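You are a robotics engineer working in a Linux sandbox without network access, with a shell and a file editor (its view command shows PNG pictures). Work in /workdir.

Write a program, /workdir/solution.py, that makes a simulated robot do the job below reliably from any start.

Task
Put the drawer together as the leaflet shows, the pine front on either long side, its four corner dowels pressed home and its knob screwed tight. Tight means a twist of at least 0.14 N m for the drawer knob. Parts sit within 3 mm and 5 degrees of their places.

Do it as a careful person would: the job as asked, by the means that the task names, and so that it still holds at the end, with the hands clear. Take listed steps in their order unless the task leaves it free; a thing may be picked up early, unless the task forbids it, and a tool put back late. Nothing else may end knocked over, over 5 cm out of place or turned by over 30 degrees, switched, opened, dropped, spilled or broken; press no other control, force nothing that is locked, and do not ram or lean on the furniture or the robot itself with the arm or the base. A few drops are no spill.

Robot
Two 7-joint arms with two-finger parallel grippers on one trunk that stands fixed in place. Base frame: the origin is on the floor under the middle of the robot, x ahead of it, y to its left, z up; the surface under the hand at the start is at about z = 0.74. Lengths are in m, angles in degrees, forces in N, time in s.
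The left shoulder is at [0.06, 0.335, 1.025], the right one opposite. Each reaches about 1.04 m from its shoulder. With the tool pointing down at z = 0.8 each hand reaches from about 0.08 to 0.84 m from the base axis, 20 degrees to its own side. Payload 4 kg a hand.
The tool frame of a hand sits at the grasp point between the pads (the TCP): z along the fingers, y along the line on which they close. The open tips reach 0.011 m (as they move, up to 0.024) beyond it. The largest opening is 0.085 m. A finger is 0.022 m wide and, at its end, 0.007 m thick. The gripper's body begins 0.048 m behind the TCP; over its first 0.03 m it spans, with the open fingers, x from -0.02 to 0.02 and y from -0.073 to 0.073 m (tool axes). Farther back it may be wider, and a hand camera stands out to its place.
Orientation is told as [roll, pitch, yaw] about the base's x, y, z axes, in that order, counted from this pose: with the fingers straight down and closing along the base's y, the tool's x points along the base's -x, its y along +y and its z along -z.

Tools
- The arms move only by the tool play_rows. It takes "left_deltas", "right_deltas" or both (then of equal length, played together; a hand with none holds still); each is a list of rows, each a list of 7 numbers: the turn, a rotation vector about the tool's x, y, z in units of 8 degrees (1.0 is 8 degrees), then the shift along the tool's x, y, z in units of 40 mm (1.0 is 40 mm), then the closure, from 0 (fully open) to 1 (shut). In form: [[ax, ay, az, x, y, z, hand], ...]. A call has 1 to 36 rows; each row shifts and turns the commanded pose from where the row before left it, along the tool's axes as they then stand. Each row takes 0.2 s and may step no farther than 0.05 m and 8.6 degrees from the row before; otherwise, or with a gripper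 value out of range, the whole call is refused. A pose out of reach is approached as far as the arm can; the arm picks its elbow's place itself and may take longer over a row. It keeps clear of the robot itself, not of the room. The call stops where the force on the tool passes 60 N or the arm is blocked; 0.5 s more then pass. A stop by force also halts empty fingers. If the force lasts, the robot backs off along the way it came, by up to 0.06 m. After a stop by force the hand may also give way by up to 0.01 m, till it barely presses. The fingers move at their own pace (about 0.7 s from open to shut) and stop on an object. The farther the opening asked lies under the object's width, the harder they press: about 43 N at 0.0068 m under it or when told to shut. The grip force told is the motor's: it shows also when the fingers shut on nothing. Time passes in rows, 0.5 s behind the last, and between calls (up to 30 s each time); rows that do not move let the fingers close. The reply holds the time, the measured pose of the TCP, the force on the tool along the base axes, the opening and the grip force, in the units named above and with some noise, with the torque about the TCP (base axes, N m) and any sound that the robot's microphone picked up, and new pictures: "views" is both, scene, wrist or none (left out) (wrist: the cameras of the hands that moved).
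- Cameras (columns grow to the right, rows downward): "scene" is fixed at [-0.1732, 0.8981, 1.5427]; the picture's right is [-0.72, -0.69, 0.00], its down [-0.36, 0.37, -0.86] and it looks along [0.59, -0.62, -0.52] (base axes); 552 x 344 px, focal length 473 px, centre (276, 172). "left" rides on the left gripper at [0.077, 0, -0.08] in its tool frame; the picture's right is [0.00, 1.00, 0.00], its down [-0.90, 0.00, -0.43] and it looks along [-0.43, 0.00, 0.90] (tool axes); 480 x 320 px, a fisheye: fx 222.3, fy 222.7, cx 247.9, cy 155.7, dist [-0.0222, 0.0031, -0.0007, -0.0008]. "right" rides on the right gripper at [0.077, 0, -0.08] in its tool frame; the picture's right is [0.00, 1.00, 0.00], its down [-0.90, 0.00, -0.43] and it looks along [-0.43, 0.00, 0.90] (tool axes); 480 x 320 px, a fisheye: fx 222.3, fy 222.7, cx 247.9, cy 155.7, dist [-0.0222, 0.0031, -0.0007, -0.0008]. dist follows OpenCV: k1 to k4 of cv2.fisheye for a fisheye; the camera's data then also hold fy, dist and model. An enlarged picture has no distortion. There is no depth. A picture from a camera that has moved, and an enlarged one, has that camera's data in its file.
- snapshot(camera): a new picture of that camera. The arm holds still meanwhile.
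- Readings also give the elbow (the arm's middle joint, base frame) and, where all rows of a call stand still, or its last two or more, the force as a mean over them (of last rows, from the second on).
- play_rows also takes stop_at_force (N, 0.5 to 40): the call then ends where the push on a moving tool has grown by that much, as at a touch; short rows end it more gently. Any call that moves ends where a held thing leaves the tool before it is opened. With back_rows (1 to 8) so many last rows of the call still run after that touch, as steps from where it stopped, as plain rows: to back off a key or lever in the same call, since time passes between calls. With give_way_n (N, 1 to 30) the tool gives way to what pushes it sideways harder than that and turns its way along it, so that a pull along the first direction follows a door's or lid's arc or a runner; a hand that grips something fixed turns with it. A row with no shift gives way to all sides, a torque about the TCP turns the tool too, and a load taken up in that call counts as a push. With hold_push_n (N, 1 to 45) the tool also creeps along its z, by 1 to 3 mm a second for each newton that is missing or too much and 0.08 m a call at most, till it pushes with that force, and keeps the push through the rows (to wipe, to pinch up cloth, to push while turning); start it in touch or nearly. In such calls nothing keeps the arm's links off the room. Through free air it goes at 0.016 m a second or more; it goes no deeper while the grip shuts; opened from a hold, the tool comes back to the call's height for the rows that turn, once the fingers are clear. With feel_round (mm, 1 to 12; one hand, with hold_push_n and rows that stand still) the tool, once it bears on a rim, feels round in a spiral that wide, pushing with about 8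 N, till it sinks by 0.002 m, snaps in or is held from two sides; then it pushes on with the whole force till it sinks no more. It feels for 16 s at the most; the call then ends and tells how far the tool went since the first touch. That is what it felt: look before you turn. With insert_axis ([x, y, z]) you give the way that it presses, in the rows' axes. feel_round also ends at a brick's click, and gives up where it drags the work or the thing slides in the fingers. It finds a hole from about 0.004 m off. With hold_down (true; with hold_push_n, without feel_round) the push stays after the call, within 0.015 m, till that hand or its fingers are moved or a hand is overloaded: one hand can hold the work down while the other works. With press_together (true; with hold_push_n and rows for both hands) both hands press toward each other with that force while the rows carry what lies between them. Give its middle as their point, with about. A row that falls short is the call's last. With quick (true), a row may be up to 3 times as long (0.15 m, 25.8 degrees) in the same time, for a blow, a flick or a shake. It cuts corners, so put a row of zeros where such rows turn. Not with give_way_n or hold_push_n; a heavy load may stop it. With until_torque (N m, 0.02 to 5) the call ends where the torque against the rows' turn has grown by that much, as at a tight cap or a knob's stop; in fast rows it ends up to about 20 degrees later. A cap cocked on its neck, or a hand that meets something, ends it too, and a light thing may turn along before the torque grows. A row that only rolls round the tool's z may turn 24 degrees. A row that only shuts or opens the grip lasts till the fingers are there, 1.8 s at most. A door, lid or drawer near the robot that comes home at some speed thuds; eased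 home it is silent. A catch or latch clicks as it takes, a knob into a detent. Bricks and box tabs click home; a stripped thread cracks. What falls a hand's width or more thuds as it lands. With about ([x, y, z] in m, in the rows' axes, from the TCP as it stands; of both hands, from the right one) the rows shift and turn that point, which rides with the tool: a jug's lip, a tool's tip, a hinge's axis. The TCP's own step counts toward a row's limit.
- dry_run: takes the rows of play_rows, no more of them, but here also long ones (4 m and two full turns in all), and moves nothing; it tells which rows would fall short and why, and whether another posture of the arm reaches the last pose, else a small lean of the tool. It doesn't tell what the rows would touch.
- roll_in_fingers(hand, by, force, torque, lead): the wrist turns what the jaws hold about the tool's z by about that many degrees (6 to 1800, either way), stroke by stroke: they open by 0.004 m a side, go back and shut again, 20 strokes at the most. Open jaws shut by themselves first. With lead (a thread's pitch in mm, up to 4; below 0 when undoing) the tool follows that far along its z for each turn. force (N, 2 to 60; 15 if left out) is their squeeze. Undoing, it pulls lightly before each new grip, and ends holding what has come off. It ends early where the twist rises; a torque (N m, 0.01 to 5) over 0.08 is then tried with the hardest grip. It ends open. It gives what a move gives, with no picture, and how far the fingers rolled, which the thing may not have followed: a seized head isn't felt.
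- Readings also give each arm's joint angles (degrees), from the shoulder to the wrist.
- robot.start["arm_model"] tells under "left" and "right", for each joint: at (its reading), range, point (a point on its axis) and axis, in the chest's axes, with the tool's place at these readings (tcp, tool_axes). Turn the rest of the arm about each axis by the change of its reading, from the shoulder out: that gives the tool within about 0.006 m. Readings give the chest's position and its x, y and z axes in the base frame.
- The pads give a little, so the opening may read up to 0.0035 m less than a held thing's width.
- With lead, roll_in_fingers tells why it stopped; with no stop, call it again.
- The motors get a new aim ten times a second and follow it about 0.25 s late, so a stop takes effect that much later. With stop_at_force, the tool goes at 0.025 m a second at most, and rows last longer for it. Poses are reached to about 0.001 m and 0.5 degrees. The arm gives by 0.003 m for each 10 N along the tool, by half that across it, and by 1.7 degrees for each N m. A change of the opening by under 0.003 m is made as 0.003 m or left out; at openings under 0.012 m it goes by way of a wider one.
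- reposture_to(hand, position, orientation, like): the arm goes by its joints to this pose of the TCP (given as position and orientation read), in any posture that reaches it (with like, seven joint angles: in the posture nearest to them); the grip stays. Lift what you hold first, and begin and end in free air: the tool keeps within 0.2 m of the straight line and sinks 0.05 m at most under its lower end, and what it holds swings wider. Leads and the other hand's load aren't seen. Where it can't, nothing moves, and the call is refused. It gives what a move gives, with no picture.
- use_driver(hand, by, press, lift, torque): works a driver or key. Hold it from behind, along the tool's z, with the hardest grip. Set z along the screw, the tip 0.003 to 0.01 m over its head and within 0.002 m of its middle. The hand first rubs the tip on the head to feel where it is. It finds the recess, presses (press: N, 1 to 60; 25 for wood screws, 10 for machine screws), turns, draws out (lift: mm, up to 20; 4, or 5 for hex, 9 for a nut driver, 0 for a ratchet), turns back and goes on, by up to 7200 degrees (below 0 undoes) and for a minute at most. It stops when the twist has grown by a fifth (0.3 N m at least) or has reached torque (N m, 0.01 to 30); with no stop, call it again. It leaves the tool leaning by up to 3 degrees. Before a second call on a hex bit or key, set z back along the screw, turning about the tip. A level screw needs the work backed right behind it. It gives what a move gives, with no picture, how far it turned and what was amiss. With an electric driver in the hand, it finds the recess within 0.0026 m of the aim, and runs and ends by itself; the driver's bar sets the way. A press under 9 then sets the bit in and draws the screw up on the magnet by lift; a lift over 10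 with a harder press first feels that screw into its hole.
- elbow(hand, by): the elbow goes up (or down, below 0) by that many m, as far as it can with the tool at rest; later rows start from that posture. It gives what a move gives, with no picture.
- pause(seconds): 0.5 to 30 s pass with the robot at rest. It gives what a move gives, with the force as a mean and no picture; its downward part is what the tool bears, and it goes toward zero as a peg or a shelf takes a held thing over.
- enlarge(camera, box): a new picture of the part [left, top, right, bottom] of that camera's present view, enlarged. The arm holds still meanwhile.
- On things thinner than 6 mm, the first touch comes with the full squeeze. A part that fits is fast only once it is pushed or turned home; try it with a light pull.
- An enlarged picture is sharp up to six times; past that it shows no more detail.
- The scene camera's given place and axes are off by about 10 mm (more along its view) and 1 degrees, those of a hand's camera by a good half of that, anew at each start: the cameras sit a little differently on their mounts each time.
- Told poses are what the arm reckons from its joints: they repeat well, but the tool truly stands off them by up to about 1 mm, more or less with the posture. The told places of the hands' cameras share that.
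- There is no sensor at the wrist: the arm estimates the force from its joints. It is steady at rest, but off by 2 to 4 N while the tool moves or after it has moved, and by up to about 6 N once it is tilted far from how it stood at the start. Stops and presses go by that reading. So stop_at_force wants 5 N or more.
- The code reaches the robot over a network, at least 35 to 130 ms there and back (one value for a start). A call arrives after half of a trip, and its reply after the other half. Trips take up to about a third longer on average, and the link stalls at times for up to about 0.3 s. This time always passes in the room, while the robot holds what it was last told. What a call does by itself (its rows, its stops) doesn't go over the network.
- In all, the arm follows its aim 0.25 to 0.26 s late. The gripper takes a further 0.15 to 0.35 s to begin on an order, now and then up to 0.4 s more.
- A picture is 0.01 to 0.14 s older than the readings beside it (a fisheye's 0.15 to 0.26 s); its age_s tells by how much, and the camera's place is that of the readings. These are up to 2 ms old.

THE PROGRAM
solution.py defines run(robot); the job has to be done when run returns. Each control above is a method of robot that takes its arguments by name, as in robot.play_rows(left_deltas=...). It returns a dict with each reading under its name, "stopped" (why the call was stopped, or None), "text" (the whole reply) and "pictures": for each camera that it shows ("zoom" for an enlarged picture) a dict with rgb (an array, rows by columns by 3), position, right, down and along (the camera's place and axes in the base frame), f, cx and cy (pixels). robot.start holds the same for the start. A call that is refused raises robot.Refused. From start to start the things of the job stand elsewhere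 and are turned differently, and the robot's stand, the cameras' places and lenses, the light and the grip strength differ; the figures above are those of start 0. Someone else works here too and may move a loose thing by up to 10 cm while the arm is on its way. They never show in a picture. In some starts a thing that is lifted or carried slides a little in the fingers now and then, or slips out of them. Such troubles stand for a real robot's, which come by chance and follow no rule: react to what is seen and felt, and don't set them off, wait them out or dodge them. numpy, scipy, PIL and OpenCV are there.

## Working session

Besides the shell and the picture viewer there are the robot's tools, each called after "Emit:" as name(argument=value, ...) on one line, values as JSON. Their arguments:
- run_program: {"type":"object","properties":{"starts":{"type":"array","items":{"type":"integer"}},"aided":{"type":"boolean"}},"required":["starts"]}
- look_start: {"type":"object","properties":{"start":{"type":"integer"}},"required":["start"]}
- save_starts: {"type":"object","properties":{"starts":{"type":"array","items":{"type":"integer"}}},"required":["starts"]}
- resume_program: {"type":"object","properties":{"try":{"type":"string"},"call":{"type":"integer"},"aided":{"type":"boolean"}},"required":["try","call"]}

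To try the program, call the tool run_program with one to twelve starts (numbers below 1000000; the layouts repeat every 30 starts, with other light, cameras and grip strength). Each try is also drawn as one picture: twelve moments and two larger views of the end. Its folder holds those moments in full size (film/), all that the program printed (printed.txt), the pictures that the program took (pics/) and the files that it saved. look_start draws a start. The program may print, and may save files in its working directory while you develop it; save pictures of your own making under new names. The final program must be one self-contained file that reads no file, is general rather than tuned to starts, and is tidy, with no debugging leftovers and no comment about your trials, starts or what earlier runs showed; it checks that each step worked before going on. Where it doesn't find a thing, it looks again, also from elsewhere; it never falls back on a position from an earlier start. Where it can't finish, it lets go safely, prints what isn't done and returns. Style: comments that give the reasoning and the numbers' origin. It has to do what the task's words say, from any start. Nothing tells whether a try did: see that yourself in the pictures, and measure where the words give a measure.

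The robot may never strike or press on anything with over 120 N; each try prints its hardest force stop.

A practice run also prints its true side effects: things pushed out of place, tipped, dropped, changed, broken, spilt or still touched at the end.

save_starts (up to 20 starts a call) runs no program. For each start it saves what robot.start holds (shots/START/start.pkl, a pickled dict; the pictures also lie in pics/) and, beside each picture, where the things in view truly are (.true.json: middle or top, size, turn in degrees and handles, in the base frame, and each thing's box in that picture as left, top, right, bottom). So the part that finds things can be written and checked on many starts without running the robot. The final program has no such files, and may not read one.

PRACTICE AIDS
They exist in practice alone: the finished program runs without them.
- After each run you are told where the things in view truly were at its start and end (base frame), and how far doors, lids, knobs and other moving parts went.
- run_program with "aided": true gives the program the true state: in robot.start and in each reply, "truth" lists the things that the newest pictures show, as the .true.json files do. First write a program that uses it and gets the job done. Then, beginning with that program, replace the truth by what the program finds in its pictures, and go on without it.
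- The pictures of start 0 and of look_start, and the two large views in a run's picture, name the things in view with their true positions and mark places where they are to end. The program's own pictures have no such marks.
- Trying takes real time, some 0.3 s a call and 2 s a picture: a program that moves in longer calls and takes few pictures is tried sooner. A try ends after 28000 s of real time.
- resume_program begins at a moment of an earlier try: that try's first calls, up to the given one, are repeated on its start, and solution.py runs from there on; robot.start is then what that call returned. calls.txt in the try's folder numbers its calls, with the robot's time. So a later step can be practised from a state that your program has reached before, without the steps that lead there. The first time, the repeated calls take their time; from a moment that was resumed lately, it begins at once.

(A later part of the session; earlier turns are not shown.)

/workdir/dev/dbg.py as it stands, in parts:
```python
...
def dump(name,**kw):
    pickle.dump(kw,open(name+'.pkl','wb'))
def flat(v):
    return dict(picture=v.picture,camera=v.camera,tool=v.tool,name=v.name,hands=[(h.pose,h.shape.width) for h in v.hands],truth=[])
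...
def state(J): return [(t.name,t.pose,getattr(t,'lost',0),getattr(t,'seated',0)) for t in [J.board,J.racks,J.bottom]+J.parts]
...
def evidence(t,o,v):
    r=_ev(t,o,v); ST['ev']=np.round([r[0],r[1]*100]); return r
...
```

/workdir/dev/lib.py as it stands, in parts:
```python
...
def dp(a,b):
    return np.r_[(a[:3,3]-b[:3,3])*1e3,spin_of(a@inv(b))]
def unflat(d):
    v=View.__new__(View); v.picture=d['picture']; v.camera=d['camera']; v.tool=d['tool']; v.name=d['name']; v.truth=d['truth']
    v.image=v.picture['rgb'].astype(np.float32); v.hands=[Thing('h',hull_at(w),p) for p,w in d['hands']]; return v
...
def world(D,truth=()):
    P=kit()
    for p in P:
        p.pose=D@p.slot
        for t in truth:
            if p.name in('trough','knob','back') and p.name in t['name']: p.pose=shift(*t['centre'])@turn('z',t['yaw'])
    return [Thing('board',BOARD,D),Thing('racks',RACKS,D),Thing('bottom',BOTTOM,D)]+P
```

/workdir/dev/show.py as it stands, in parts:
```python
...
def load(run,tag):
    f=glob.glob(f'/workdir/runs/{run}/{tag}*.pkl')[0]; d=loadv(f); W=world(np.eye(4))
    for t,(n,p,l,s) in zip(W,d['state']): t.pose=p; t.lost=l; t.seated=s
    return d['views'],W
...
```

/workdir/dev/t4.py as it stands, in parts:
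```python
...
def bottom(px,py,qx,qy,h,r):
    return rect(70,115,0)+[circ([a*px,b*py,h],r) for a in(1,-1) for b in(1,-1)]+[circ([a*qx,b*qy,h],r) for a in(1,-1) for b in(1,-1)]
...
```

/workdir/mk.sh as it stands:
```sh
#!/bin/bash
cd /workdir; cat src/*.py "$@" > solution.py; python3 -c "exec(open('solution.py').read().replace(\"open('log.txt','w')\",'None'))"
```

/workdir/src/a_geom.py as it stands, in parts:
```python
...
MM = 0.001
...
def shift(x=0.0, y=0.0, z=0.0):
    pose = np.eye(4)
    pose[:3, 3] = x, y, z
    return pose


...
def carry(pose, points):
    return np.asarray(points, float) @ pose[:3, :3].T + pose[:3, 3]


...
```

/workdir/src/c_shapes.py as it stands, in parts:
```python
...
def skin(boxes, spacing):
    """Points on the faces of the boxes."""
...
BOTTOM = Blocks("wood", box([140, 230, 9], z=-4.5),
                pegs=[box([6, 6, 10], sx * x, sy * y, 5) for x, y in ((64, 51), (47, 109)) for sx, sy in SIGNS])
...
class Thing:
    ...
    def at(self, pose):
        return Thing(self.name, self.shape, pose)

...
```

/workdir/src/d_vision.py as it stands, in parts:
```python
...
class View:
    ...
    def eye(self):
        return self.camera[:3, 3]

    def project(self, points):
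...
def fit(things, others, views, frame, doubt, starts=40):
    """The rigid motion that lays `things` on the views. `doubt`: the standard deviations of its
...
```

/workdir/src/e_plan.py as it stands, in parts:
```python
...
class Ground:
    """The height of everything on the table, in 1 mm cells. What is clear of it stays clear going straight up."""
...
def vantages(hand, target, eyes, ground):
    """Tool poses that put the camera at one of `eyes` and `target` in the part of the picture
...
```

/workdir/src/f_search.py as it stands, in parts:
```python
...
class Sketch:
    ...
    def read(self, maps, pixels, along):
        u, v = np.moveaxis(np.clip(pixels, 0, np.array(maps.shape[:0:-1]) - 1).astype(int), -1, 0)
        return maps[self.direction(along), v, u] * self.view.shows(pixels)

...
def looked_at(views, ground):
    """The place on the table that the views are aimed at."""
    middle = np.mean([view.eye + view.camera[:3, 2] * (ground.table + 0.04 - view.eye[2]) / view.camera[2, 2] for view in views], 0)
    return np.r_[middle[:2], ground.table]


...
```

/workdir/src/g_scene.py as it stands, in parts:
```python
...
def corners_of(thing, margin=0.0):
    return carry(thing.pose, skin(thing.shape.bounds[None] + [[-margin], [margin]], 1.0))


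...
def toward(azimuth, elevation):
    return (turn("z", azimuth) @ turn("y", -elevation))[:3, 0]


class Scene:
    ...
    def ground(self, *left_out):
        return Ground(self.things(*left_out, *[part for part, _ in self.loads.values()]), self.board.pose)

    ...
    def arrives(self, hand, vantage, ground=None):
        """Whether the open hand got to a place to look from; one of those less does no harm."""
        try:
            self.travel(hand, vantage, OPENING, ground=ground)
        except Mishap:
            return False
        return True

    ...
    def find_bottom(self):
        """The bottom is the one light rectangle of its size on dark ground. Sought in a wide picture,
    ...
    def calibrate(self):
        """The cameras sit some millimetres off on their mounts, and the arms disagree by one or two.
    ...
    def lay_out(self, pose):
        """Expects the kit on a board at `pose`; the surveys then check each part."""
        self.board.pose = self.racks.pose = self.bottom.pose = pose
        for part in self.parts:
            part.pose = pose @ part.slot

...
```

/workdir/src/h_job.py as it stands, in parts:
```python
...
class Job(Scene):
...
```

View /workdir/pics/m1.png

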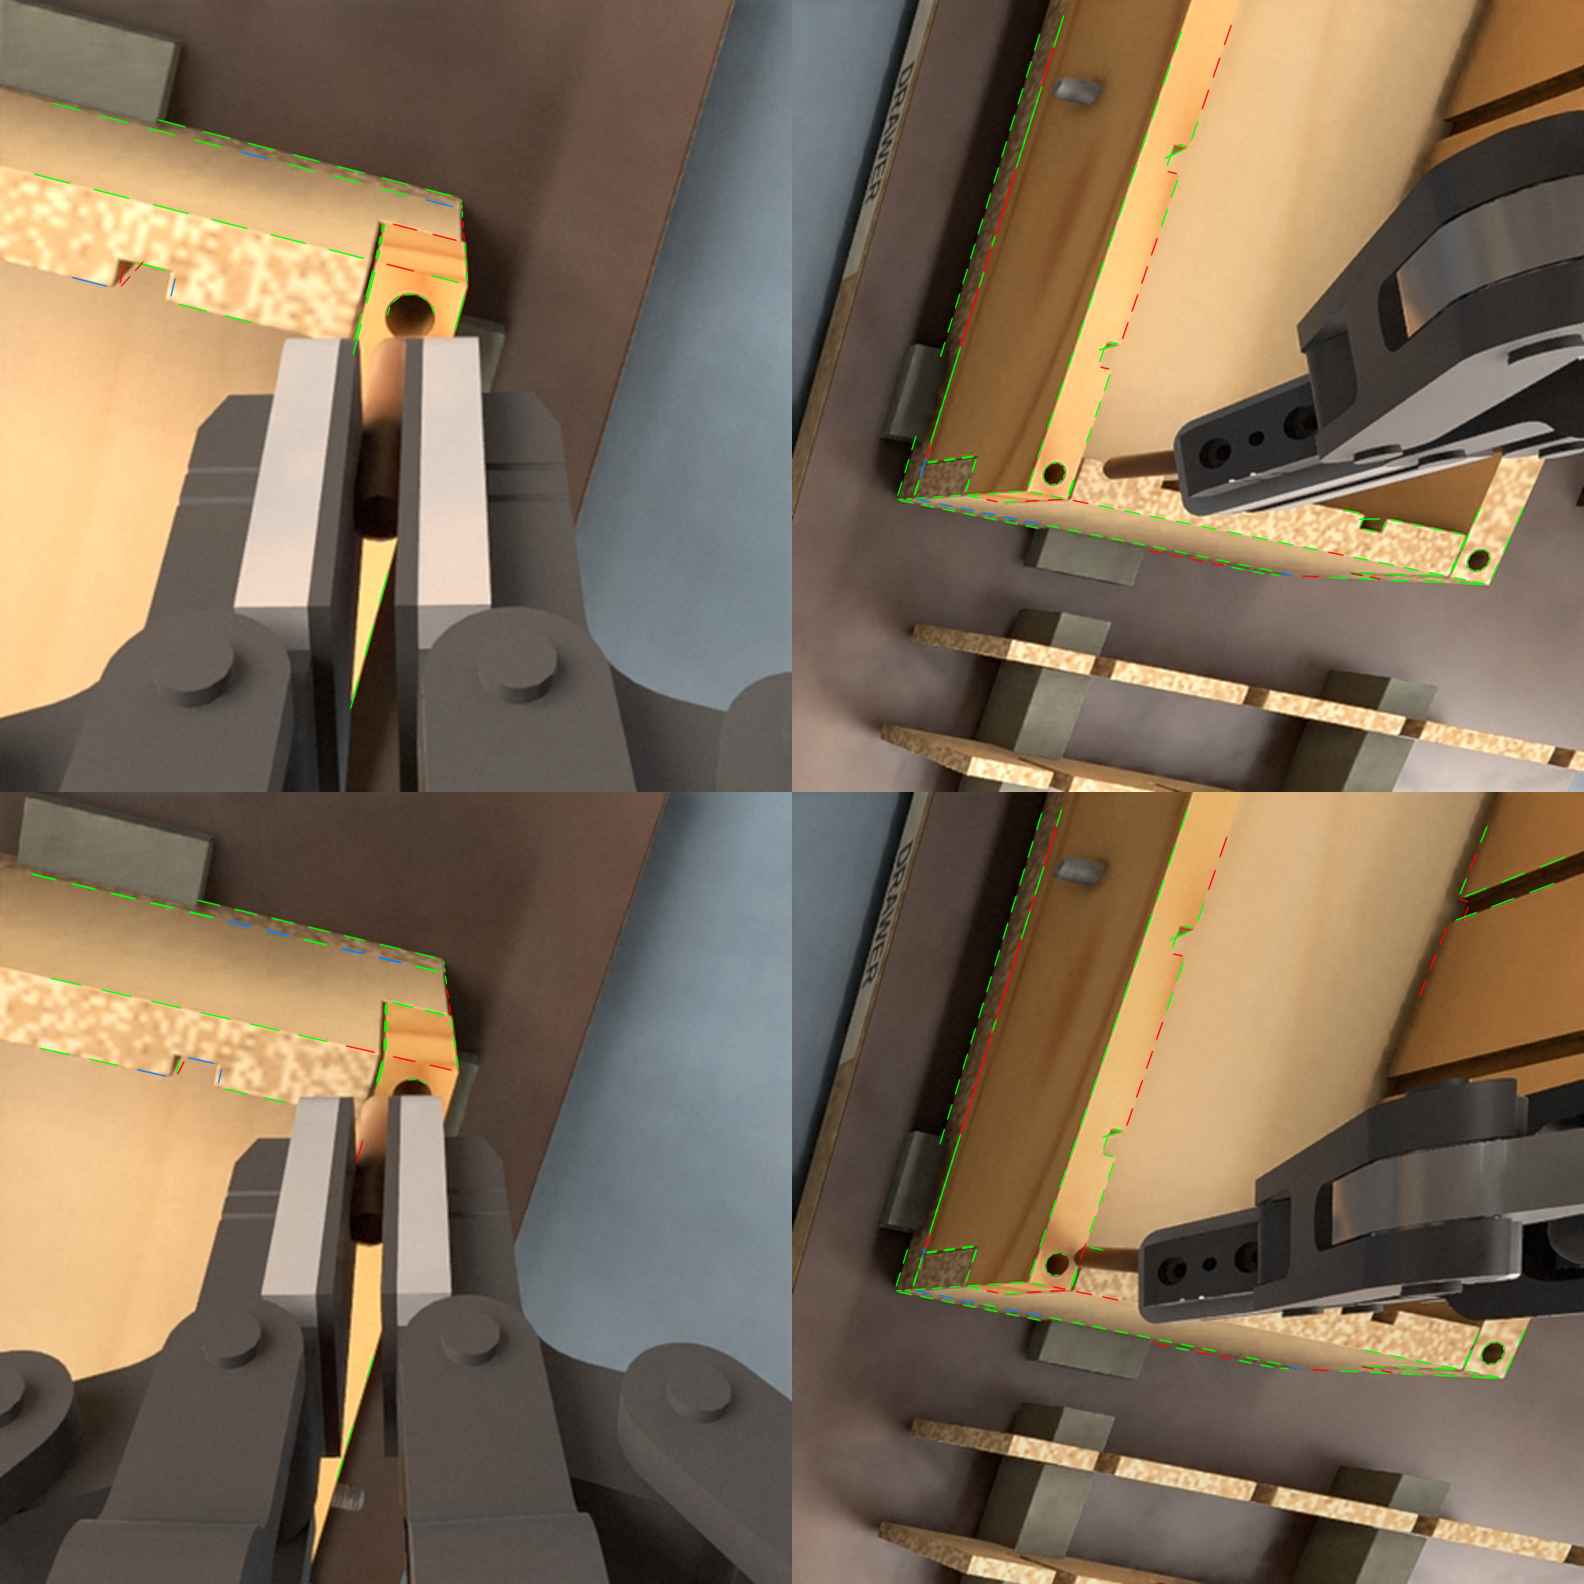

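```bash
cd /workdir && awk '/INSTALL knob/{f=1} f' runs/044_start96/log.txt | grep -v "register\|sweep\|flips\|survey\|watch" | awk '!/follow/ || /follow.*[1-9]\.[0-9].*\] \[/' | sed 's/stopped in row [0-9]* ([a-z]* hand): //; s/the force on the tool changed by as much as w*/touch/' | cut -c1-150 | awk 'NR<22 || NR>150' | head -110
```

```text
[1134 2231s 2894r] INSTALL knob [587.8 162.4 767. ] x[100   0   1] z[ -1  -3 100]
[1134 2231s 2895r]  pick cost 2.3 w26 [7. 7.] grip [-9.6  0.  17. ] x[-77   0 -64] z[ 64   0 -77] | left [590.1 171.2 784.3] lean[-37.    9.8] b75 lef
[1137 2243s 2900r]   confirm knob  [ 0.5  1.   1.2 -1.3  0.3 -0. ] [33. 86.] 
[1143 2252s 2905r]   grasp 25.6 [-0.1  2.4  3.8]
[1148 2264s 2918r]   follow bottom [ 3.  -1.8 -0.  -0.   0.  -0.2] [274.  27.  48.]
[1148 2264s 2918r]   sight [ 0.5 -0.1  6.2 -0.2 -1.8  0.2] [42. 67.] rel seat [-25.1   1.8  -3. ] d153_sight
[1151 2267s 2922r]   sight [-1.3 -2.5  2.4 -0.5  0.8  0.3] [38. 64.] rel seat [-14.9   2.5  -1.9] d154_sight
[1155 2271s 2927r]   sight [ 0.1 -0.2 -0.3  0.  -0.3  0. ] [39. 63.] rel seat [-15.8   0.8   0.6] d155_sight
[1160 2279s 2935r]    stop left touch F [-0.3  1.1  2.4] w 25.6
[1162 2279s 2937r]   follow bottom [-2.8 -0.5  0.  -0.   0.   0.3] [247.  21.  35.]
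[1162 2279s 2938r]   sight [-0.4 -0.  -6.4  0.8 -2.1 -0.2] [37. 61.] rel seat [-10.6   0.7   3.1] d156_sight
[1164 2286s 2957r]    stop left touch F [1.2 1.  2.5] w 25.6
[1166 2286s 2959r]   follow bottom [ 0.1  3.6 -0.  -0.   0.  -0.2] [252.  36.  40.]
[1166 2286s 2959r]   sight [ 1.1  0.4 -1.4  0.2  1.7 -0. ] [37. 61.] rel seat [-11.2  -0.3   3.7] d157_sight
[1169 2289s 2966r]   follow bottom [ 3.7  0.  -0.   0.   0.  -0.2] [287.  37.  47.]
[1169 2289s 2966r]   sight [ 1.8 -0.4  3.5 -0.3 -0.5  0.1] [41. 57.] rel seat [-28.4   0.2   3.5] d158_sight
[1176 2296s 2974r]   sight [-0.   0.2  0.2  0.   0.3 -0. ] [40. 57.] rel seat [-15.8   0.3  -1. ] d159_sight
[1181 2304s 2981r]    stop left touch F [0.  1.4 2.2] w 25.6
[1183 2304s 2984r]   sight [ 0.3 -0.1 -0.8 -0.3 -0.6  0.1] [40. 58.] rel seat [-11.4   0.1   0.9] d160_sight
[1185 2312s 3003r]    stop left touch F [-1.2  1.   2.4] w 25.6
[1187 2312s 3006r]   follow bottom [-3.8 -0.2 -0.  -0.   0.   0.3] [274.  38.  38.]
[1526 2860s 3814r]   sight [-0.3  3.3 -0.2 -0.1 -1.1 -0.1] [31. 67.] rel seat [-16.1  -2.8   0.8] d219_sight
[1532 2866s 3821r]   sight [-3.5 -3.7  4.6  1.3  0.8 -0.1] [36. 54.] rel seat [-17.9   3.1  -5.2] d220_sight
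[1538 2871s 3834r]   sight [-1.6  1.2  0.8 -0.4 -3.8 -0.3] [41. 49.] rel seat [-18.5  -1.   -1.3] d221_sight
[1544 2877s 3850r]   follow bottom [ 1.3  0.9  0.   0.   0.  -0. ] [179.  18.  38.]
[1544 2877s 3850r]   sight [ 5.5  1.5 -5.  -1.4  3.7  0.3] [33. 67.] rel seat [-15.7  -0.6   6.7] d222_sight
[1549 2884s 3872r]    stop left touch F [-1.5 -1.   2.2] w 25.6
[1551 2884s 3874r]   sight [ 0.2 -2.6 -0.8  0.2  2.9  0.6] [32. 56.] rel seat [-8.3  4.1  1.4] d223_sight
[1553 2892s 3895r]    stop left touch F [-0.6  1.1  0.9] w 25.6
[1555 2892s 3898r]   sight [-0.7  0.   0.6  0.   0.7 -0.1] [28. 59.] rel seat [-8.9  3.7 -0.7] d224_sight
[1558 2895s 3909r]   follow bottom [-7.2  1.  -0.  -0.   0.  -0. ] [182.  11.  43.]
[1558 2895s 3909r]   sight [ 0.7  1.2  2.2 -0.5  1.7  0.1] [33. 51.] rel seat [-9.1  2.   0.6] d225_sight
[1565 2902s 3932r]   sight [ 0.1 -0.1 -1.1  0.1  3.4 -0.3] [22. 57.] rel seat [-8.2 -1.1  0. ] d226_sight
[1569 2909s 3950r]    stop left touch F [-1.8  1.   1.6] w 25.2
[1571 2909s 3952r]   follow bottom [ 1.7  0.3 -0.  -0.  -0.   0.2] [162.  19.  37.]
[1571 2909s 3952r]   sight [-1.4  0.  -0.8 -0.1  1.1  0.2] [22. 61.] rel seat [-11.6  -0.1  -0.4] d227_sight
[1573 2917s 3976r]    stop left touch F [0.5 1.9 1.2] w 25.2
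[1575 2917s 3978r]   sight [ 1.7  0.1 -0.4 -0.1 -0.8  0.1] [22. 64.] rel seat [-9.1 -0.4 -0.4] d228_sight
[1578 2919s 3984r]   follow bottom [-0.8 -2.5  0.  -0.  -0.  -0.6] [173.  25.  53.]
[1578 2919s 3984r]   sight [-0.2 -1.4 -0.4 -0.  -0.3  0.3] [31. 70.] rel seat [-28.4   3.8  -0.2] d229_sight
[1579 2920s 3985r] RECOVER knob Mishap('the knob does not go in')
[1580 2921s 3986r]  set down left [404.5  18.1 774. ] lean[-13.3  -9.1] b1
[1582 2925s 3989r]   let go [-97.    3.2 -35.9] [-0.6  1.1  3.7]
[1594 2946s 4002r]   follow racks [ 2.6 -0.1 -0.  -0.   0.   0.7] [116.  26.  32.]
[1594 2946s 4002r]   follow bottom [-3.9  3.3  0.   0.  -0.   0.6] [691.  27.  65.]
[1596 2960s 4029r]   seek knob ('[411.2  14.8 754.2] x[   0    0 -100] z[-100    0    0]', [50.94, 0.85]) d230_seek
[1596 2960s 4029r] INSTALL knob [411.2  14.8 754.2] x[   0    0 -100] z[-100    0    0]
[1596 2960s 4029r]  pick cost 2.5 w26 [7. 7.] grip [-14.1   0.   10.6] x[-34   0 -94] z[ 94   0 -34] | right [400.5  14.8 768.3] lean[ -0.  -20.2] b-0
[1600 2984s 4040r]   confirm knob  [ 1.2 -0.9  0.3  0.   0.9 -0.4] [31. 85.] 
[1605 2991s 4043r]   grasp 25.6 [-1.1 -1.6 -1.8]
[1608 2999s 4050r]   UNWIND left [439.  198.  868.5] lean[-59.1 -10.4] b-80 [-15.  44.  10. 124. -74.  70. 169.]
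[1610 3006s 4056r]     reposture_to left [  6.   4.  25. 112.  -2.  64.  20.] [-27.   5. -11. 111.   1.  65.  16.] [ 0.4 -0.5  0.2  0.2  0.5  0. ]
[1614 3014s 4062r]   sight [-1.2 -1.7  0.6 -0.  -0.6  0.1] [28. 80.] rel seat [-28.    1.1  -0.4] d231_sight
[1619 3017s 4066r]   sight [-0.2  0.1  0.1 -0.  -0.1  0.1] [27. 75.] rel seat [-16.    0.3  -0.7] d232_sight
[1625 3030s 4086r] RECOVER knob Mishap('there is no room to turn the knob')
[1634 3049s 4105r]   follow racks [-14.8   0.7   0.    0.    0.    0.1] [217.  15.  69.]
[1634 3049s 4105r]   follow bottom [-0.5 -1.   2.4  0.1  2.7 -0.9] [1415.   27.   56.]
[1634 3049s 4106r]   confirm knob LOST [0. 0. 0. 0. 0. 0.] [66. 11.] 
[1636 3065s 4134r]   seek knob NOT FOUND d233_seek
[1647 3106s 4175r]   seek knob ('[415.7  36.5 755.8] x[-41   0 -91] z[ 91  -3 -41]', [49.83, 0.64]) d234_seek
[1647 3106s 4175r] INSTALL knob [415.7  36.5 755.8] x[-41   0 -91] z[ 91  -3 -41]
[1647 3106s 4177r]  pick cost 13.8 w26 [7. 7.] grip [-15.    0.    5.5] x[   0    0 -100] z[100   0   0] | right [426.9  36.3 767.3] lean[ 0.  24.3] b
[1650 3130s 4188r]   confirm knob  [ 0.2 -0.6  1.2 -0.2  0.6 -0.6] [28. 49.] 
[1655 3137s 4194r]    stop right touch F [ 0.1 -0.6  0.7] w 39.9
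[1655 3137s 4194r] RECOVER knob Mishap('the fingers met something')
[1664 3156s 4207r]   confirm knob  [ 2.2  0.1 -0.9 -0.  -0.4  0. ] [67. 68.] 
[1664 3156s 4207r] INSTALL knob [418.   36.  756.2] x[-41   0 -91] z[ 91  -4 -41]
[1664 3156s 4209r]  pick cost 8.2 w16 [7.] grip [-20.    0.  -17.5] x[   0    0 -100] z[100   0   0] | right [407.5  22.5 776.5] lean[46.  17.5] b168
[1666 3166s 4214r]   UNWIND right [395.5  -4.  811.7] lean[46.1 17.1] b167 [-15.  60. -46. 109. -22.  29. 172.]
[1668 3174s 4218r]     reposture_to right [-31.   5. -15. 111.   1.  65.  16.] [-31.   4. -15. 111.   1.  64.  16.] [-1.7 -0.6 -0.8 -0.  -0.  -0.4]
[1670 3183s 4222r]   UNWIND right [395.2  -3.5 810.8] lean[45.9 17.6] b168 [-15.  60. -47. 109. -19.  29. 170.]
[1672 3191s 4226r]     reposture_to right [-30.   4. -14. 111.   1.  65.  15.] [-30.   4. -14. 111.   1.  65.  16.] [-0.8  0.4  0.1  0.   0.1  0.1]
[1675 3200s 4230r]   confirm knob LOST [ 0.  0.  0.  0. -0.  0.] [27. 33.] d235_confirm
[1675 3200s 4230r] RECOVER knob Mishap('the knob has moved')
[1686 3231s 4267r]   seek knob ('[417.8  35.7 755.6] x[-36   0 -93] z[ 93  -2 -36]', [65.54, 0.68]) d236_seek
[1686 3231s 4267r] INSTALL knob [417.8  35.7 755.6] x[-36   0 -93] z[ 93  -2 -36]
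[1686 3231s 4267r]  SHOVE knob [-168.7   24.1  -11.4] d237_shove
[1689 3272s 4307r]    stop left the force on the tool passed its limit at 80  F [1.5 1.3 5.9] w 0.0
[1689 3272s 4307r] RECOVER knob Mishap('the left hand was stopped: the force on the tool passed its limit at 80 N (the readings are from after the sto
[1698 3288s 4318r]   confirm knob  [ 1.3  0.4  0.6 -0.2  0.2 -0.4] [57. 75.] 
[1698 3288s 4318r] INSTALL knob [418.4  35.  756.2] x[-36   0 -93] z[ 93  -2 -36]
[1698 3288s 4320r]  pick cost 8.1 w16 [7.] grip [-20.    0.  -17.5] x[   0    0 -100] z[100   0   0] | right [407.   21.2 775.8] lean[45.6 15.8] b170
[1701 3303s 4327r]   UNWIND right [396.5  -5.9 809.9] lean[45.6 15.8] b170 [-16.  60. -48. 110. -18.  27. 172.]
[1703 3311s 4332r]     reposture_to right [-33.   4. -17. 111.   1.  64.  15.] [-33.   5. -17. 111.   2.  65.  15.] [ 0.1  0.2 -0.1  0.1  0.5  0.1]
[1705 3320s 4336r]   UNWIND right [396.9  -6.2 810.3] lean[45.4 15.7] b170 [-16.  60. -47. 110. -20.  27. 174.]
[1707 3328s 4340r]     reposture_to right [-31.   4. -15. 111.   1.  65.  15.] [-31.   5. -15. 111.   1.  65.  15.] [ 1.   0.3 -0.1  0.  -0.   0.1]
[1710 3338s 4345r]   confirm knob LOST [0. 0. 0. 0. 0. 0.] [28. 27.] d238_confirm
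[1710 3338s 4345r] RECOVER knob Mishap('the knob has moved')
[1721 3368s 4381r]   seek knob NOT FOUND d239_seek
[1730 3396s 4407r]   seek knob NOT FOUND d240_seek
[1738 3418s 4428r]   seek knob NOT FOUND d241_seek
[1748 3453s 4457r]   seek knob NOT FOUND d242_seek
[1756 3482s 4472r]   follow racks [ 1.3  1.5 -0.   0.   0.  -0.4] [618.  45.  63.]
[1756 3482s 4473r]   follow bottom [ 0.3  0.7  1.9  0.3 -0.3 -0.1] [640.  50.  67.]
[1756 3482s 4481r]   seek knob NOT FOUND d243_seek
[1767 3517s 4500r]   follow racks [-2.2 -1.4 -0.  -0.   0.   0.3] [1312.   34.   67.]
[1767 3517s 4500r]   follow bottom [-0.9 -1.6 -2.  -0.6  0.2  0.1] [979.  53.  71.]
[1767 3517s 4511r]   seek knob NOT FOUND d244_seek
[1777 3546s 4527r]   follow racks [ 1.9  0.6  0.   0.   0.  -0.1] [894.  45.  69.]
[1777 3546s 4527r]   follow bottom [ 1.8  1.   1.2  0.2 -0.1 -0.2] [956.  40.  65.]
[1777 3546s 4538r]   seek knob NOT FOUND d245_seek
[1785 3577s 4553r]   follow bottom [-1.  -1.1  0.5 -0.2 -0.5  0.2] [20. 59. 71.]
[1785 3577s 4563r]   seek knob NOT FOUND d246_seek
[1794 3607s 4578r]   follow racks [ 4.8  4.4  0.   0.   0.  -0.7] [227.  38.  58.]
[1794 3607s 4578r]   follow bottom [ 0.6  1.6  1.7 -0.1 -0.2  0.1] [39. 30. 82.]
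[1794 3607s 4587r]   seek knob NOT FOUND d247_seek
[1803 3634s 4602r]   follow racks [-5.8 -3.8  0.   0.  -0.   0.6] [1091.   11.   73.]
[1803 3634s 4602r]   follow bottom [-1.7 -0.4  0.5  0.2  0.1  0.4] [29. 30. 69.]
[1803 3634s 4611r]   seek knob NOT FOUND d248_seek
[1812 3657s 4623r]   follow racks [ 1.6  1.1  0.  -0.  -0.   0. ] [567.  41.  59.]
```

```bash
cd /workdir && cat > dev/c1.py <<'EOF'
@guarded
def run(robot):
    J=Job(robot); REC=[]; _look=J.look
    def look(hand,points=None):
        v=_look(hand,points); REC.append(dict(flat(v),joints=hand.joints,raw=shift(*-hand.bias)@hand.pose,bias=hand.bias.copy(),mount=hand.mount.copy(),phase=ST.get('phase'),chest={k:x for k,x in hand.readings.items() if 'chest' in k})); return v
    J.look=look; ST['phase']='find'
    J.lay_out(J.find_bottom()); ST['phase']='cal'; P0=J.bottom.pose
    J.calibrate(); ST['phase']='test'; rng=np.random.default_rng(1)
    for hand in J.hands:
        for az in (90,130,170,210,250,290,20):
            target=J.bottom.middle+np.r_[rng.uniform(-.05,.05),rng.uniform(-.08,.08),0.]
            poses,cost=vantages(hand,target,[target+d*toward(az+a,e) for d in (.24,.29) for a in (-15,0,15) for e in (35,45)],J.ground())
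            if len(cost) and J.arrives(hand,poses[cost.argmin()]): J.look(hand,corners_of(J.bottom,.01))
    dump('cal',views=REC,model=robot.start['arm_model'],P0=P0,state=state(J),hands=[(h.mount,h.bias) for h in J.hands],truth=ST['truth'])
EOF
python3 - <<'EOF'
import pickle
d=pickle.load(open('/workdir/shots/6/start.pkl','rb')); m=d['arm_model']; print(m.keys()); print(str(m['left'])[:1200]); print([k for k in d if 'chest' in k])
EOF
./mk.sh dev/dbg.py dev/stress.py dev/c1.py
```

```text
dict_keys(['left', 'right'])
{'at': [-44.34, 34.75, -79.73, 82.36, 34.06, 90.45, 147.01], 'range': [[-175.0, 175.0], [-126.0, 126.0], [-175.0, 175.0], [2.0, 145.0], [-175.0, 175.0], [-117.0, 117.0], [-175.0, 175.0]], 'point': [[0.06, 0.33, -0.1284], [0.0562, 0.3338, 0.0], [0.1375, 0.4222, 0.1729], [0.2204, 0.5016, 0.3493], [0.3925, 0.384, 0.3547], [0.4814, 0.3263, 0.3556], [0.4813, 0.3259, 0.1881]], 'axis': [[0.0, 0.0, -1.0], [-0.6989, 0.7152, 0.0], [0.4076, 0.3983, 0.8217], [0.4537, 0.6925, -0.5608], [0.8396, -0.5432, 0.0085], [0.5432, 0.8396, -0.0009], [0.0002, -0.0011, -1.0]], 'slides': [False, False, False, False, False, False, False], 'tcp': [0.4813, 0.3258, 0.0461], 'tool_axes': [[-1.0, -0.0016, -0.0002], [-0.0016, 1.0, -0.0011], [0.0002, -0.0011, -1.0]]}
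['chest position', 'chest axes']
```

Emit:
run_program(starts=[96,103,45,55], aided=true)

```text
start 96: the program ran to its end; ended at 260 s after 100 calls; force stops 0; side effects: none; picture: runs/045_start96/film.png
truly, at the start (base frame, m): drawer side middle [0.75, 0.325, 0.782], turned -90.0 degrees; drawer side middle [0.75, 0.277, 0.782], turned 90.0 degrees; drawer back middle [0.67, -0.23, 0.782], turned 0.0 degrees; pine drawer front middle [0.67, -0.3, 0.779], turned 0.0 degrees; long divider middle [0.67, -0.15, 0.78], turned 0.0 degrees; long divider middle [0.67, -0.188, 0.78], turned 0.0 degrees; short divider middle [0.585, 0.325, 0.78], turned -90.0 degrees; short divider middle [0.585, 0.287, 0.78], turned -90.0 degrees; short divider middle [0.585, 0.249, 0.78], turned -90.0 degrees; short divider middle [0.585, 0.211, 0.78], turned -90.0 degrees; pencil trough middle [0.796, 0.04, 0.764], turned 93.0 degrees; drawer knob middle [0.545, 0.17, 0.767], turned -90.0 degrees; drawer bottom middle [0.615, 0.01, 0.764], turned -90.0 degrees; drawer board middle [0.67, 0.01, 0.756], turned -90.0 degrees
truly, at the end (base frame, m): drawer side middle [0.75, 0.325, 0.782], turned -90.0 degrees; drawer side middle [0.75, 0.277, 0.782], turned 90.0 degrees; drawer back middle [0.67, -0.23, 0.782], turned 0.0 degrees; pine drawer front middle [0.67, -0.3, 0.779], turned 0.0 degrees; long divider middle [0.67, -0.15, 0.78], turned 0.0 degrees; long divider middle [0.67, -0.188, 0.78], turned 0.0 degrees; short divider middle [0.585, 0.325, 0.78], turned -90.0 degrees; short divider middle [0.585, 0.287, 0.78], turned -90.0 degrees; short divider middle [0.585, 0.249, 0.78], turned -90.0 degrees; short divider middle [0.585, 0.211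, 0.78], turned -90.0 degrees; pencil trough middle [0.796, 0.04, 0.764], turned 93.0 degrees; drawer knob middle [0.545, 0.17, 0.767], turned -90.0 degrees; walnut dowel middle [0.715, 0.222, 0.78], turned -90.0 degrees; walnut dowel middle [0.765, 0.222, 0.78], turned -90.0 degrees; walnut dowel middle [0.715, 0.184, 0.78], turned -90.0 degrees; walnut dowel middle [0.765, 0.184, 0.78], turned -90.0 degrees

start 103: the program ran to its end; ended at 144 s after 69 calls; force stops 0; side effects: none; picture: runs/045_start103/film.png
truly, at the start (base frame, m): drawer side middle [0.75, 0.425, 0.782], turned -90.0 degrees; drawer side middle [0.75, 0.377, 0.782], turned 90.0 degrees; drawer back middle [0.67, -0.13, 0.782], turned 0.0 degrees; pine drawer front middle [0.67, -0.2, 0.779], turned 0.0 degrees; long divider middle [0.67, -0.05, 0.78], turned 0.0 degrees; long divider middle [0.67, -0.088, 0.78], turned 0.0 degrees; short divider middle [0.585, 0.425, 0.78], turned -90.0 degrees; short divider middle [0.585, 0.387, 0.78], turned -90.0 degrees; short divider middle [0.585, 0.349, 0.78], turned -90.0 degrees; short divider middle [0.585, 0.311, 0.78], turned -90.0 degrees; pencil trough middle [0.805, 0.198, 0.764], turned -87.0 degrees; drawer knob middle [0.545, 0.27, 0.767], turned -90.0 degrees; drawer bottom middle [0.615, 0.11, 0.764], turned -90.0 degrees
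truly, at the end (base frame, m): drawer side middle [0.75, 0.425, 0.782], turned -90.0 degrees; drawer side middle [0.75, 0.377, 0.782], turned 90.0 degrees; drawer back middle [0.67, -0.13, 0.782], turned 0.0 degrees; pine drawer front middle [0.67, -0.2, 0.779], turned 0.0 degrees; long divider middle [0.67, -0.05, 0.78], turned 0.0 degrees; long divider middle [0.67, -0.088, 0.78], turned 0.0 degrees; short divider middle [0.585, 0.425, 0.78], turned -90.0 degrees; short divider middle [0.585, 0.387, 0.78], turned -90.0 degrees; short divider middle [0.585, 0.349, 0.78], turned -90.0 degrees; short divider middle [0.585, 0.311, 0.78], turned -90.0 degrees; pencil trough middle [0.805, 0.198, 0.764], turned -87.0 degrees; drawer knob middle [0.545, 0.27, 0.767], turned -90.0 degrees; walnut dowel middle [0.715, 0.322, 0.78], turned -90.0 degrees; walnut dowel middle [0.765, 0.322, 0.78], turned -90.0 degrees; walnut dowel middle [0.715, 0.284, 0.78], turned -90.0 degrees; walnut dowel middle [0.765, 0.284, 0.78], turned -90.0 degrees

start 45: the program ran to its end; ended at 193 s after 76 calls; force stops 0; side effects: none; picture: runs/045_start45/film.png
truly, at the start (base frame, m): drawer side middle [0.75, 0.225, 0.782], turned -90.0 degrees; drawer side middle [0.75, 0.177, 0.782], turned 90.0 degrees; drawer back middle [0.67, -0.33, 0.782], turned 0.0 degrees; pine drawer front middle [0.67, -0.4, 0.779], turned 0.0 degrees; long divider middle [0.67, -0.25, 0.78], turned 0.0 degrees; long divider middle [0.67, -0.288, 0.78], turned 0.0 degrees; short divider middle [0.585, 0.225, 0.78], turned -90.0 degrees; short divider middle [0.585, 0.187, 0.78], turned -90.0 degrees; short divider middle [0.585, 0.149, 0.78], turned -90.0 degrees;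 short divider middle [0.585, 0.111, 0.78], turned -90.0 degrees; pencil trough middle [0.791, -0.044, 0.764], turned 96.0 degrees; drawer knob middle [0.545, 0.07, 0.767], turned -90.0 degrees; walnut dowel middle [0.715, 0.122, 0.78], turned -90.0 degrees; walnut dowel middle [0.765, 0.122, 0.78], turned -90.0 degrees; walnut dowel middle [0.715, 0.084, 0.78], turned -90.0 degrees; drawer bottom middle [0.615, -0.09, 0.764], turned -90.0 degrees
truly, at the end (base frame, m): drawer side middle [0.75, 0.225, 0.782], turned -90.0 degrees; drawer side middle [0.75, 0.177, 0.782], turned 90.0 degrees; drawer back middle [0.67, -0.33, 0.782], turned 0.0 degrees; pine drawer front middle [0.67, -0.4, 0.779], turned 0.0 degrees; long divider middle [0.67, -0.25, 0.78], turned 0.0 degrees; long divider middle [0.67, -0.288, 0.78], turned 0.0 degrees; short divider middle [0.585, 0.225, 0.78], turned -90.0 degrees; short divider middle [0.585, 0.187, 0.78], turned -90.0 degrees; short divider middle [0.585, 0.149, 0.78], turned -90.0 degrees; short divider middle [0.585, 0.111, 0.78], turned -90.0 degrees; pencil trough middle [0.791, -0.044, 0.764], turned 96.0 degrees; drawer knob middle [0.545, 0.07, 0.767], turned -90.0 degrees; walnut dowel middle [0.715, 0.122, 0.78], turned -90.0 degrees; walnut dowel middle [0.765, 0.122, 0.78], turned -90.0 degrees; walnut dowel middle [0.715, 0.084, 0.78], turned -90.0 degrees; walnut dowel middle [0.765, 0.084, 0.78], turned -90.0 degrees

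start 55: the program ran to its end; ended at 241 s after 89 calls; force stops 0; side effects: none; picture: runs/045_start55/film.png
truly, at the start (base frame, m): drawer side middle [0.7, 0.425, 0.782], turned -90.0 degrees; drawer side middle [0.7, 0.377, 0.782], turned 90.0 degrees; drawer back middle [0.62, -0.13, 0.782], turned 0.0 degrees; pine drawer front middle [0.62, -0.2, 0.779], turned 0.0 degrees; long divider middle [0.62, -0.05, 0.78], turned 0.0 degrees; long divider middle [0.62, -0.088, 0.78], turned 0.0 degrees; short divider middle [0.535, 0.425, 0.78], turned -90.0 degrees; short divider middle [0.535, 0.387, 0.78], turned -90.0 degrees; short divider middle [0.535, 0.349, 0.78], turned -90.0 degrees; short divider middle [0.535, 0.311, 0.78], turned -90.0 degrees; pencil trough middle [0.715, 0.11, 0.764], turned -90.0 degrees; drawer knob middle [0.523, 0.253, 0.767], turned 173.0 degrees; drawer bottom middle [0.565, 0.11, 0.764], turned -90.0 degrees; drawer board middle [0.62, 0.11, 0.756], turned -90.0 degrees
truly, at the end (base frame, m): drawer side middle [0.7, 0.425, 0.782], turned -90.0 degrees; drawer side middle [0.7, 0.377, 0.782], turned 90.0 degrees; drawer back middle [0.62, -0.13, 0.782], turned 0.0 degrees; pine drawer front middle [0.62, -0.2, 0.779], turned 0.0 degrees; long divider middle [0.62, -0.05, 0.78], turned 0.0 degrees; long divider middle [0.62, -0.088, 0.78], turned 0.0 degrees; short divider middle [0.535, 0.425, 0.78], turned -90.0 degrees; short divider middle [0.535, 0.387, 0.78], turned -90.0 degrees; short divider middle [0.535, 0.349, 0.78], turned -90.0 degrees; short divider middle [0.535, 0.311, 0.78], turned -90.0 degrees; pencil trough middle [0.715, 0.11, 0.764], turned -90.0 degrees; drawer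 knob middle [0.523, 0.253, 0.767], turned 173.0 degrees; walnut dowel middle [0.665, 0.322, 0.78], turned -90.0 degrees; walnut dowel middle [0.715, 0.322, 0.78], turned -90.0 degrees; walnut dowel middle [0.665, 0.284, 0.78], turned -90.0 degrees; walnut dowel middle [0.715, 0.284, 0.78], turned -90.0 degrees
```

```bash
cd /workdir && cat > dev/t54.py <<'EOF'
# pixel sightings from the recorded calibration views
exec(open('/workdir/dev/lib.py').read())
for st,(bx,by) in ((96,(.615,.01)),(103,(.615,.11)),(45,(.615,-.09)),(55,(.565,.11))):
    d=loadv0=pickle.load(open(f'/workdir/runs/045_start{st}/cal.pkl','rb')); W=world(np.eye(4))
    for t,(n,p,l,s) in zip(W,d['state']): t.pose=p
    corners=skin(BOTTOM.bounds[None]*[1,1,0],1.0); out=[]; k=0
    for r in d['views']:
        if r['phase']=='find': continue
        v=unflat(r); m,b=d['hands'][r['name']=='right']; lens=inv(r['tool']@r['mount'])@r['camera']
        v.camera=shift(*b)@r['raw']@m@lens
        c=looked_at([v],Ground([],W[0].pose))-W[2].middle
        far=abs(c[1])>.15 and r['phase']=='cal'
        thing=W[1] if far else W[2]; marks=(np.array([55,240*np.sign(c[1]),5])*MM+corners*.7) if far else corners
        O=[t for t in W if t is not thing]
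        pose=fit([thing],O,[v],thing.pose@shift(*marks.mean(0)),[3,3,3,.5,.5,.6],200)@thing.pose; e,s=evidence([thing.at(pose)],O,[v])
        out.append(dict(name=r['name'],phase='rack' if far else r['phase'],raw=r['raw'],lens=lens,joints=r['joints'],marks=marks,pixels=v.project(carry(pose,marks)),ev=(e,s),picture={k:x for k,x in r['picture'].items() if k!='rgb'},chest=r['chest'],off=dp(pose@shift(*marks.mean(0)),thing.pose@shift(*marks.mean(0)))))
    pickle.dump(dict(S=out,model=d['model'],B=W[2].pose,true=(bx,by),hands=d['hands']),open(f'/tmp/cal{st}.pkl','wb'))
    print(st,[(sum(o['name']==n and o['phase']==p for o in out)) for n in('left','right') for p in('cal','rack','test')])
    if st==96:
        for o in out: print(o['name'][0],o['phase'],o['joints'].round(),np.round(o['ev'],2),o['off'].round(1))
EOF
python3 dev/t54.py
```

```text
96 [7, 4, 6, 7, 4, 6]
r cal [28. 38. -5. 74.  3. 57. -1.] [89.1   0.98] [-0.2 -0.2 -0.1 -0.1  0.1 -0.1]
r cal [ 19.  53. -22.  51.  13.  76.  66.] [88.9   0.98] [-1.   0.  -0.2  0.   0.1 -0. ]
r cal [ -6.  47. -12.  94. -54.  45. 121.] [85.24  0.98] [ 1.7 -1.6  0.1  0.1 -0.1 -0.3]
r cal [  48.   33.   24.  134. -160.   36.  157.] [109.63   0.81] [ 4.1 -3.2  0.1  0.2  0.5 -0.3]
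r cal [  79.   49.   31.   95.   38.   36. -108.] [95.66  0.85] [ 0.4 -1.9 -0.3 -0.   0.1 -0.3]
r cal [ 36.  51.   4.  52.   2.  76. -73.] [92.22  0.97] [-0.1  0.4  0.  -0.   0.2 -0. ]
r cal [ 28.  60. -11.  39.  10.  87.  -4.] [109.93   0.97] [-0.2  0.2  0.   0.   0.1  0.1]
l cal [ 42.  38.  21.  75. -17.  57.  12.] [90.07  0.97] [ 0.   0.1  0.1 -0.1 -0.   0.1]
l cal [ 49.  53.  39.  54. -26.  78. -58.] [92.16  0.97] [-0.1 -0.5  0.2 -0.  -0.1  0. ]
l cal [  63.   46.    6.   95.   60.   48. -124.] [99.2   0.86] [ 0.9  0.4 -0.5  0.4  0.2  0.3]
l cal [   9.   36.  -29.  134.  160.   38. -152.] [96.57  0.78] [-0.5  1.  -0.7 -0.  -0.1  0.1]
l cal [ -9.  48. -16.  94. -51.  43. 119.] [83.16  0.98] [-0.   0.  -0.2 -0.1 -0.1 -0. ]
l cal [ 30.  50.   8.  54. -12.  75.  79.] [89.46  0.97] [-0.1 -0.1  0.2 -0.1  0.   0. ]
l cal [ 38.  59.  24.  42. -20.  87.   9.] [117.01   0.97] [-0.2 -0.4  0.  -0.2 -0.   0. ]
r rack [ -4.  18. -13. 118. -10.  15.  22.] [133.84   0.62] [-0.  -1.3 -0.9 -0.1  0.  -0.2]
r rack [-36.  45. -36.  78.  -5.  53.  74.] [134.52   0.69] [ 0.1 -0.2  0.5  0.1 -0.1 -0.2]
r rack [-15.  45. -25.  62.   5.  68.  57.] [122.11   0.74] [-0.3  0.7 -0.  -0.1  0.   0.1]
l rack [ 14.  53. -11.  67. -44.  45.  89.] [117.44   0.74] [ 0.   0.  -0.4  0.2  0.   0.1]
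l rack [ 65.  29.  60. 116. -24.  24. -14.] [234.26   0.72] [-0.3  0.2 -0.1  0.1 -0.5  0. ]
r rack [ 16.  54. -12.  65. -42.  44.  86.] [212.65   0.7 ] [ 1.  -1.3  0.1 -0.1 -0.3 -0.3]
l rack [ 29.  47.  51.  61. -35.  86.  14.] [238.59   0.73] [ 0.  -0.2  0.7 -0.  -0.2 -0. ]
l rack [ -5.  42.  25.  79. -51.  68. 106.] [264.28   0.74] [-0.1  0.2  0.3 -0.2 -0.3  0.1]
l test [-32.  48. -15. 113. -81.  49. 155.] [98.99  0.88] [-0.1  0.1 -0.4 -0.1 -0.1  0. ]
l test [-30.  44.  -7. 126. -89.  54. 169.] [107.13   0.78] [-0.   0.2 -0.4 -0.1 -0.1  0. ]
l test [ 57.  29.  28. 102. -16.  52.  77.] [70.21  0.79] [-1.1  0.4  0.7 -0.1 -0.1  0.1]
l test [ 68.  34.  26. 110. -49.  12.  36.] [73.27  0.87] [ 0.9  0.3 -0.3  0.2  0.2  0.2]
l test [ 72.  48.  20.  78.   8.  33. -48.] [85.16  0.83] [-0.1  0.5 -0.4  0.  -0.2  0.1]
l test [ -5.  56. -23.  53.   8.  64.  50.] [107.78   0.74] [-0.9 -1.2 -0.3  0.2  0.1 -0.2]
r test [ 57.  49.   8.  66.   3.  53. -34.] [117.67   0.88] [-0.3 -0.8 -0.1 -0.1  0.1 -0.2]
r test [ 78.  39.  24. 100.  13.  22. -53.] [114.24   0.79] [ 0.6 -3.3 -0.4 -0.  -0.1 -0.2]
r test [ 33.  30. -15.  98.   9.  53.  28.] [97.54  0.78] [-0.4 -1.5 -0.1 -0.   0.1 -0.2]
r test [-15.  44.  -9. 131.  71. -52.  -4.] [88.88  0.9 ] [ 2.8 -4.  -1.9 -0.2 -0.1 -0.5]
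r test [ -6.  46. -12. 122.  63. -46.  -8.] [81.1   0.98] [ 2.2 -3.8 -1.7 -0.2 -0.1 -0.5]
r test [ -8.  47. -27.  84.   7.  26.  28.] [61.18  0.92] [-0.2 -0.7 -0.8 -0.   0.1 -0.2]
103 [6, 5, 7, 4, 3, 5]
45 [4, 4, 5, 6, 4, 6]
55 [6, 4, 7, 6, 4, 5]
```

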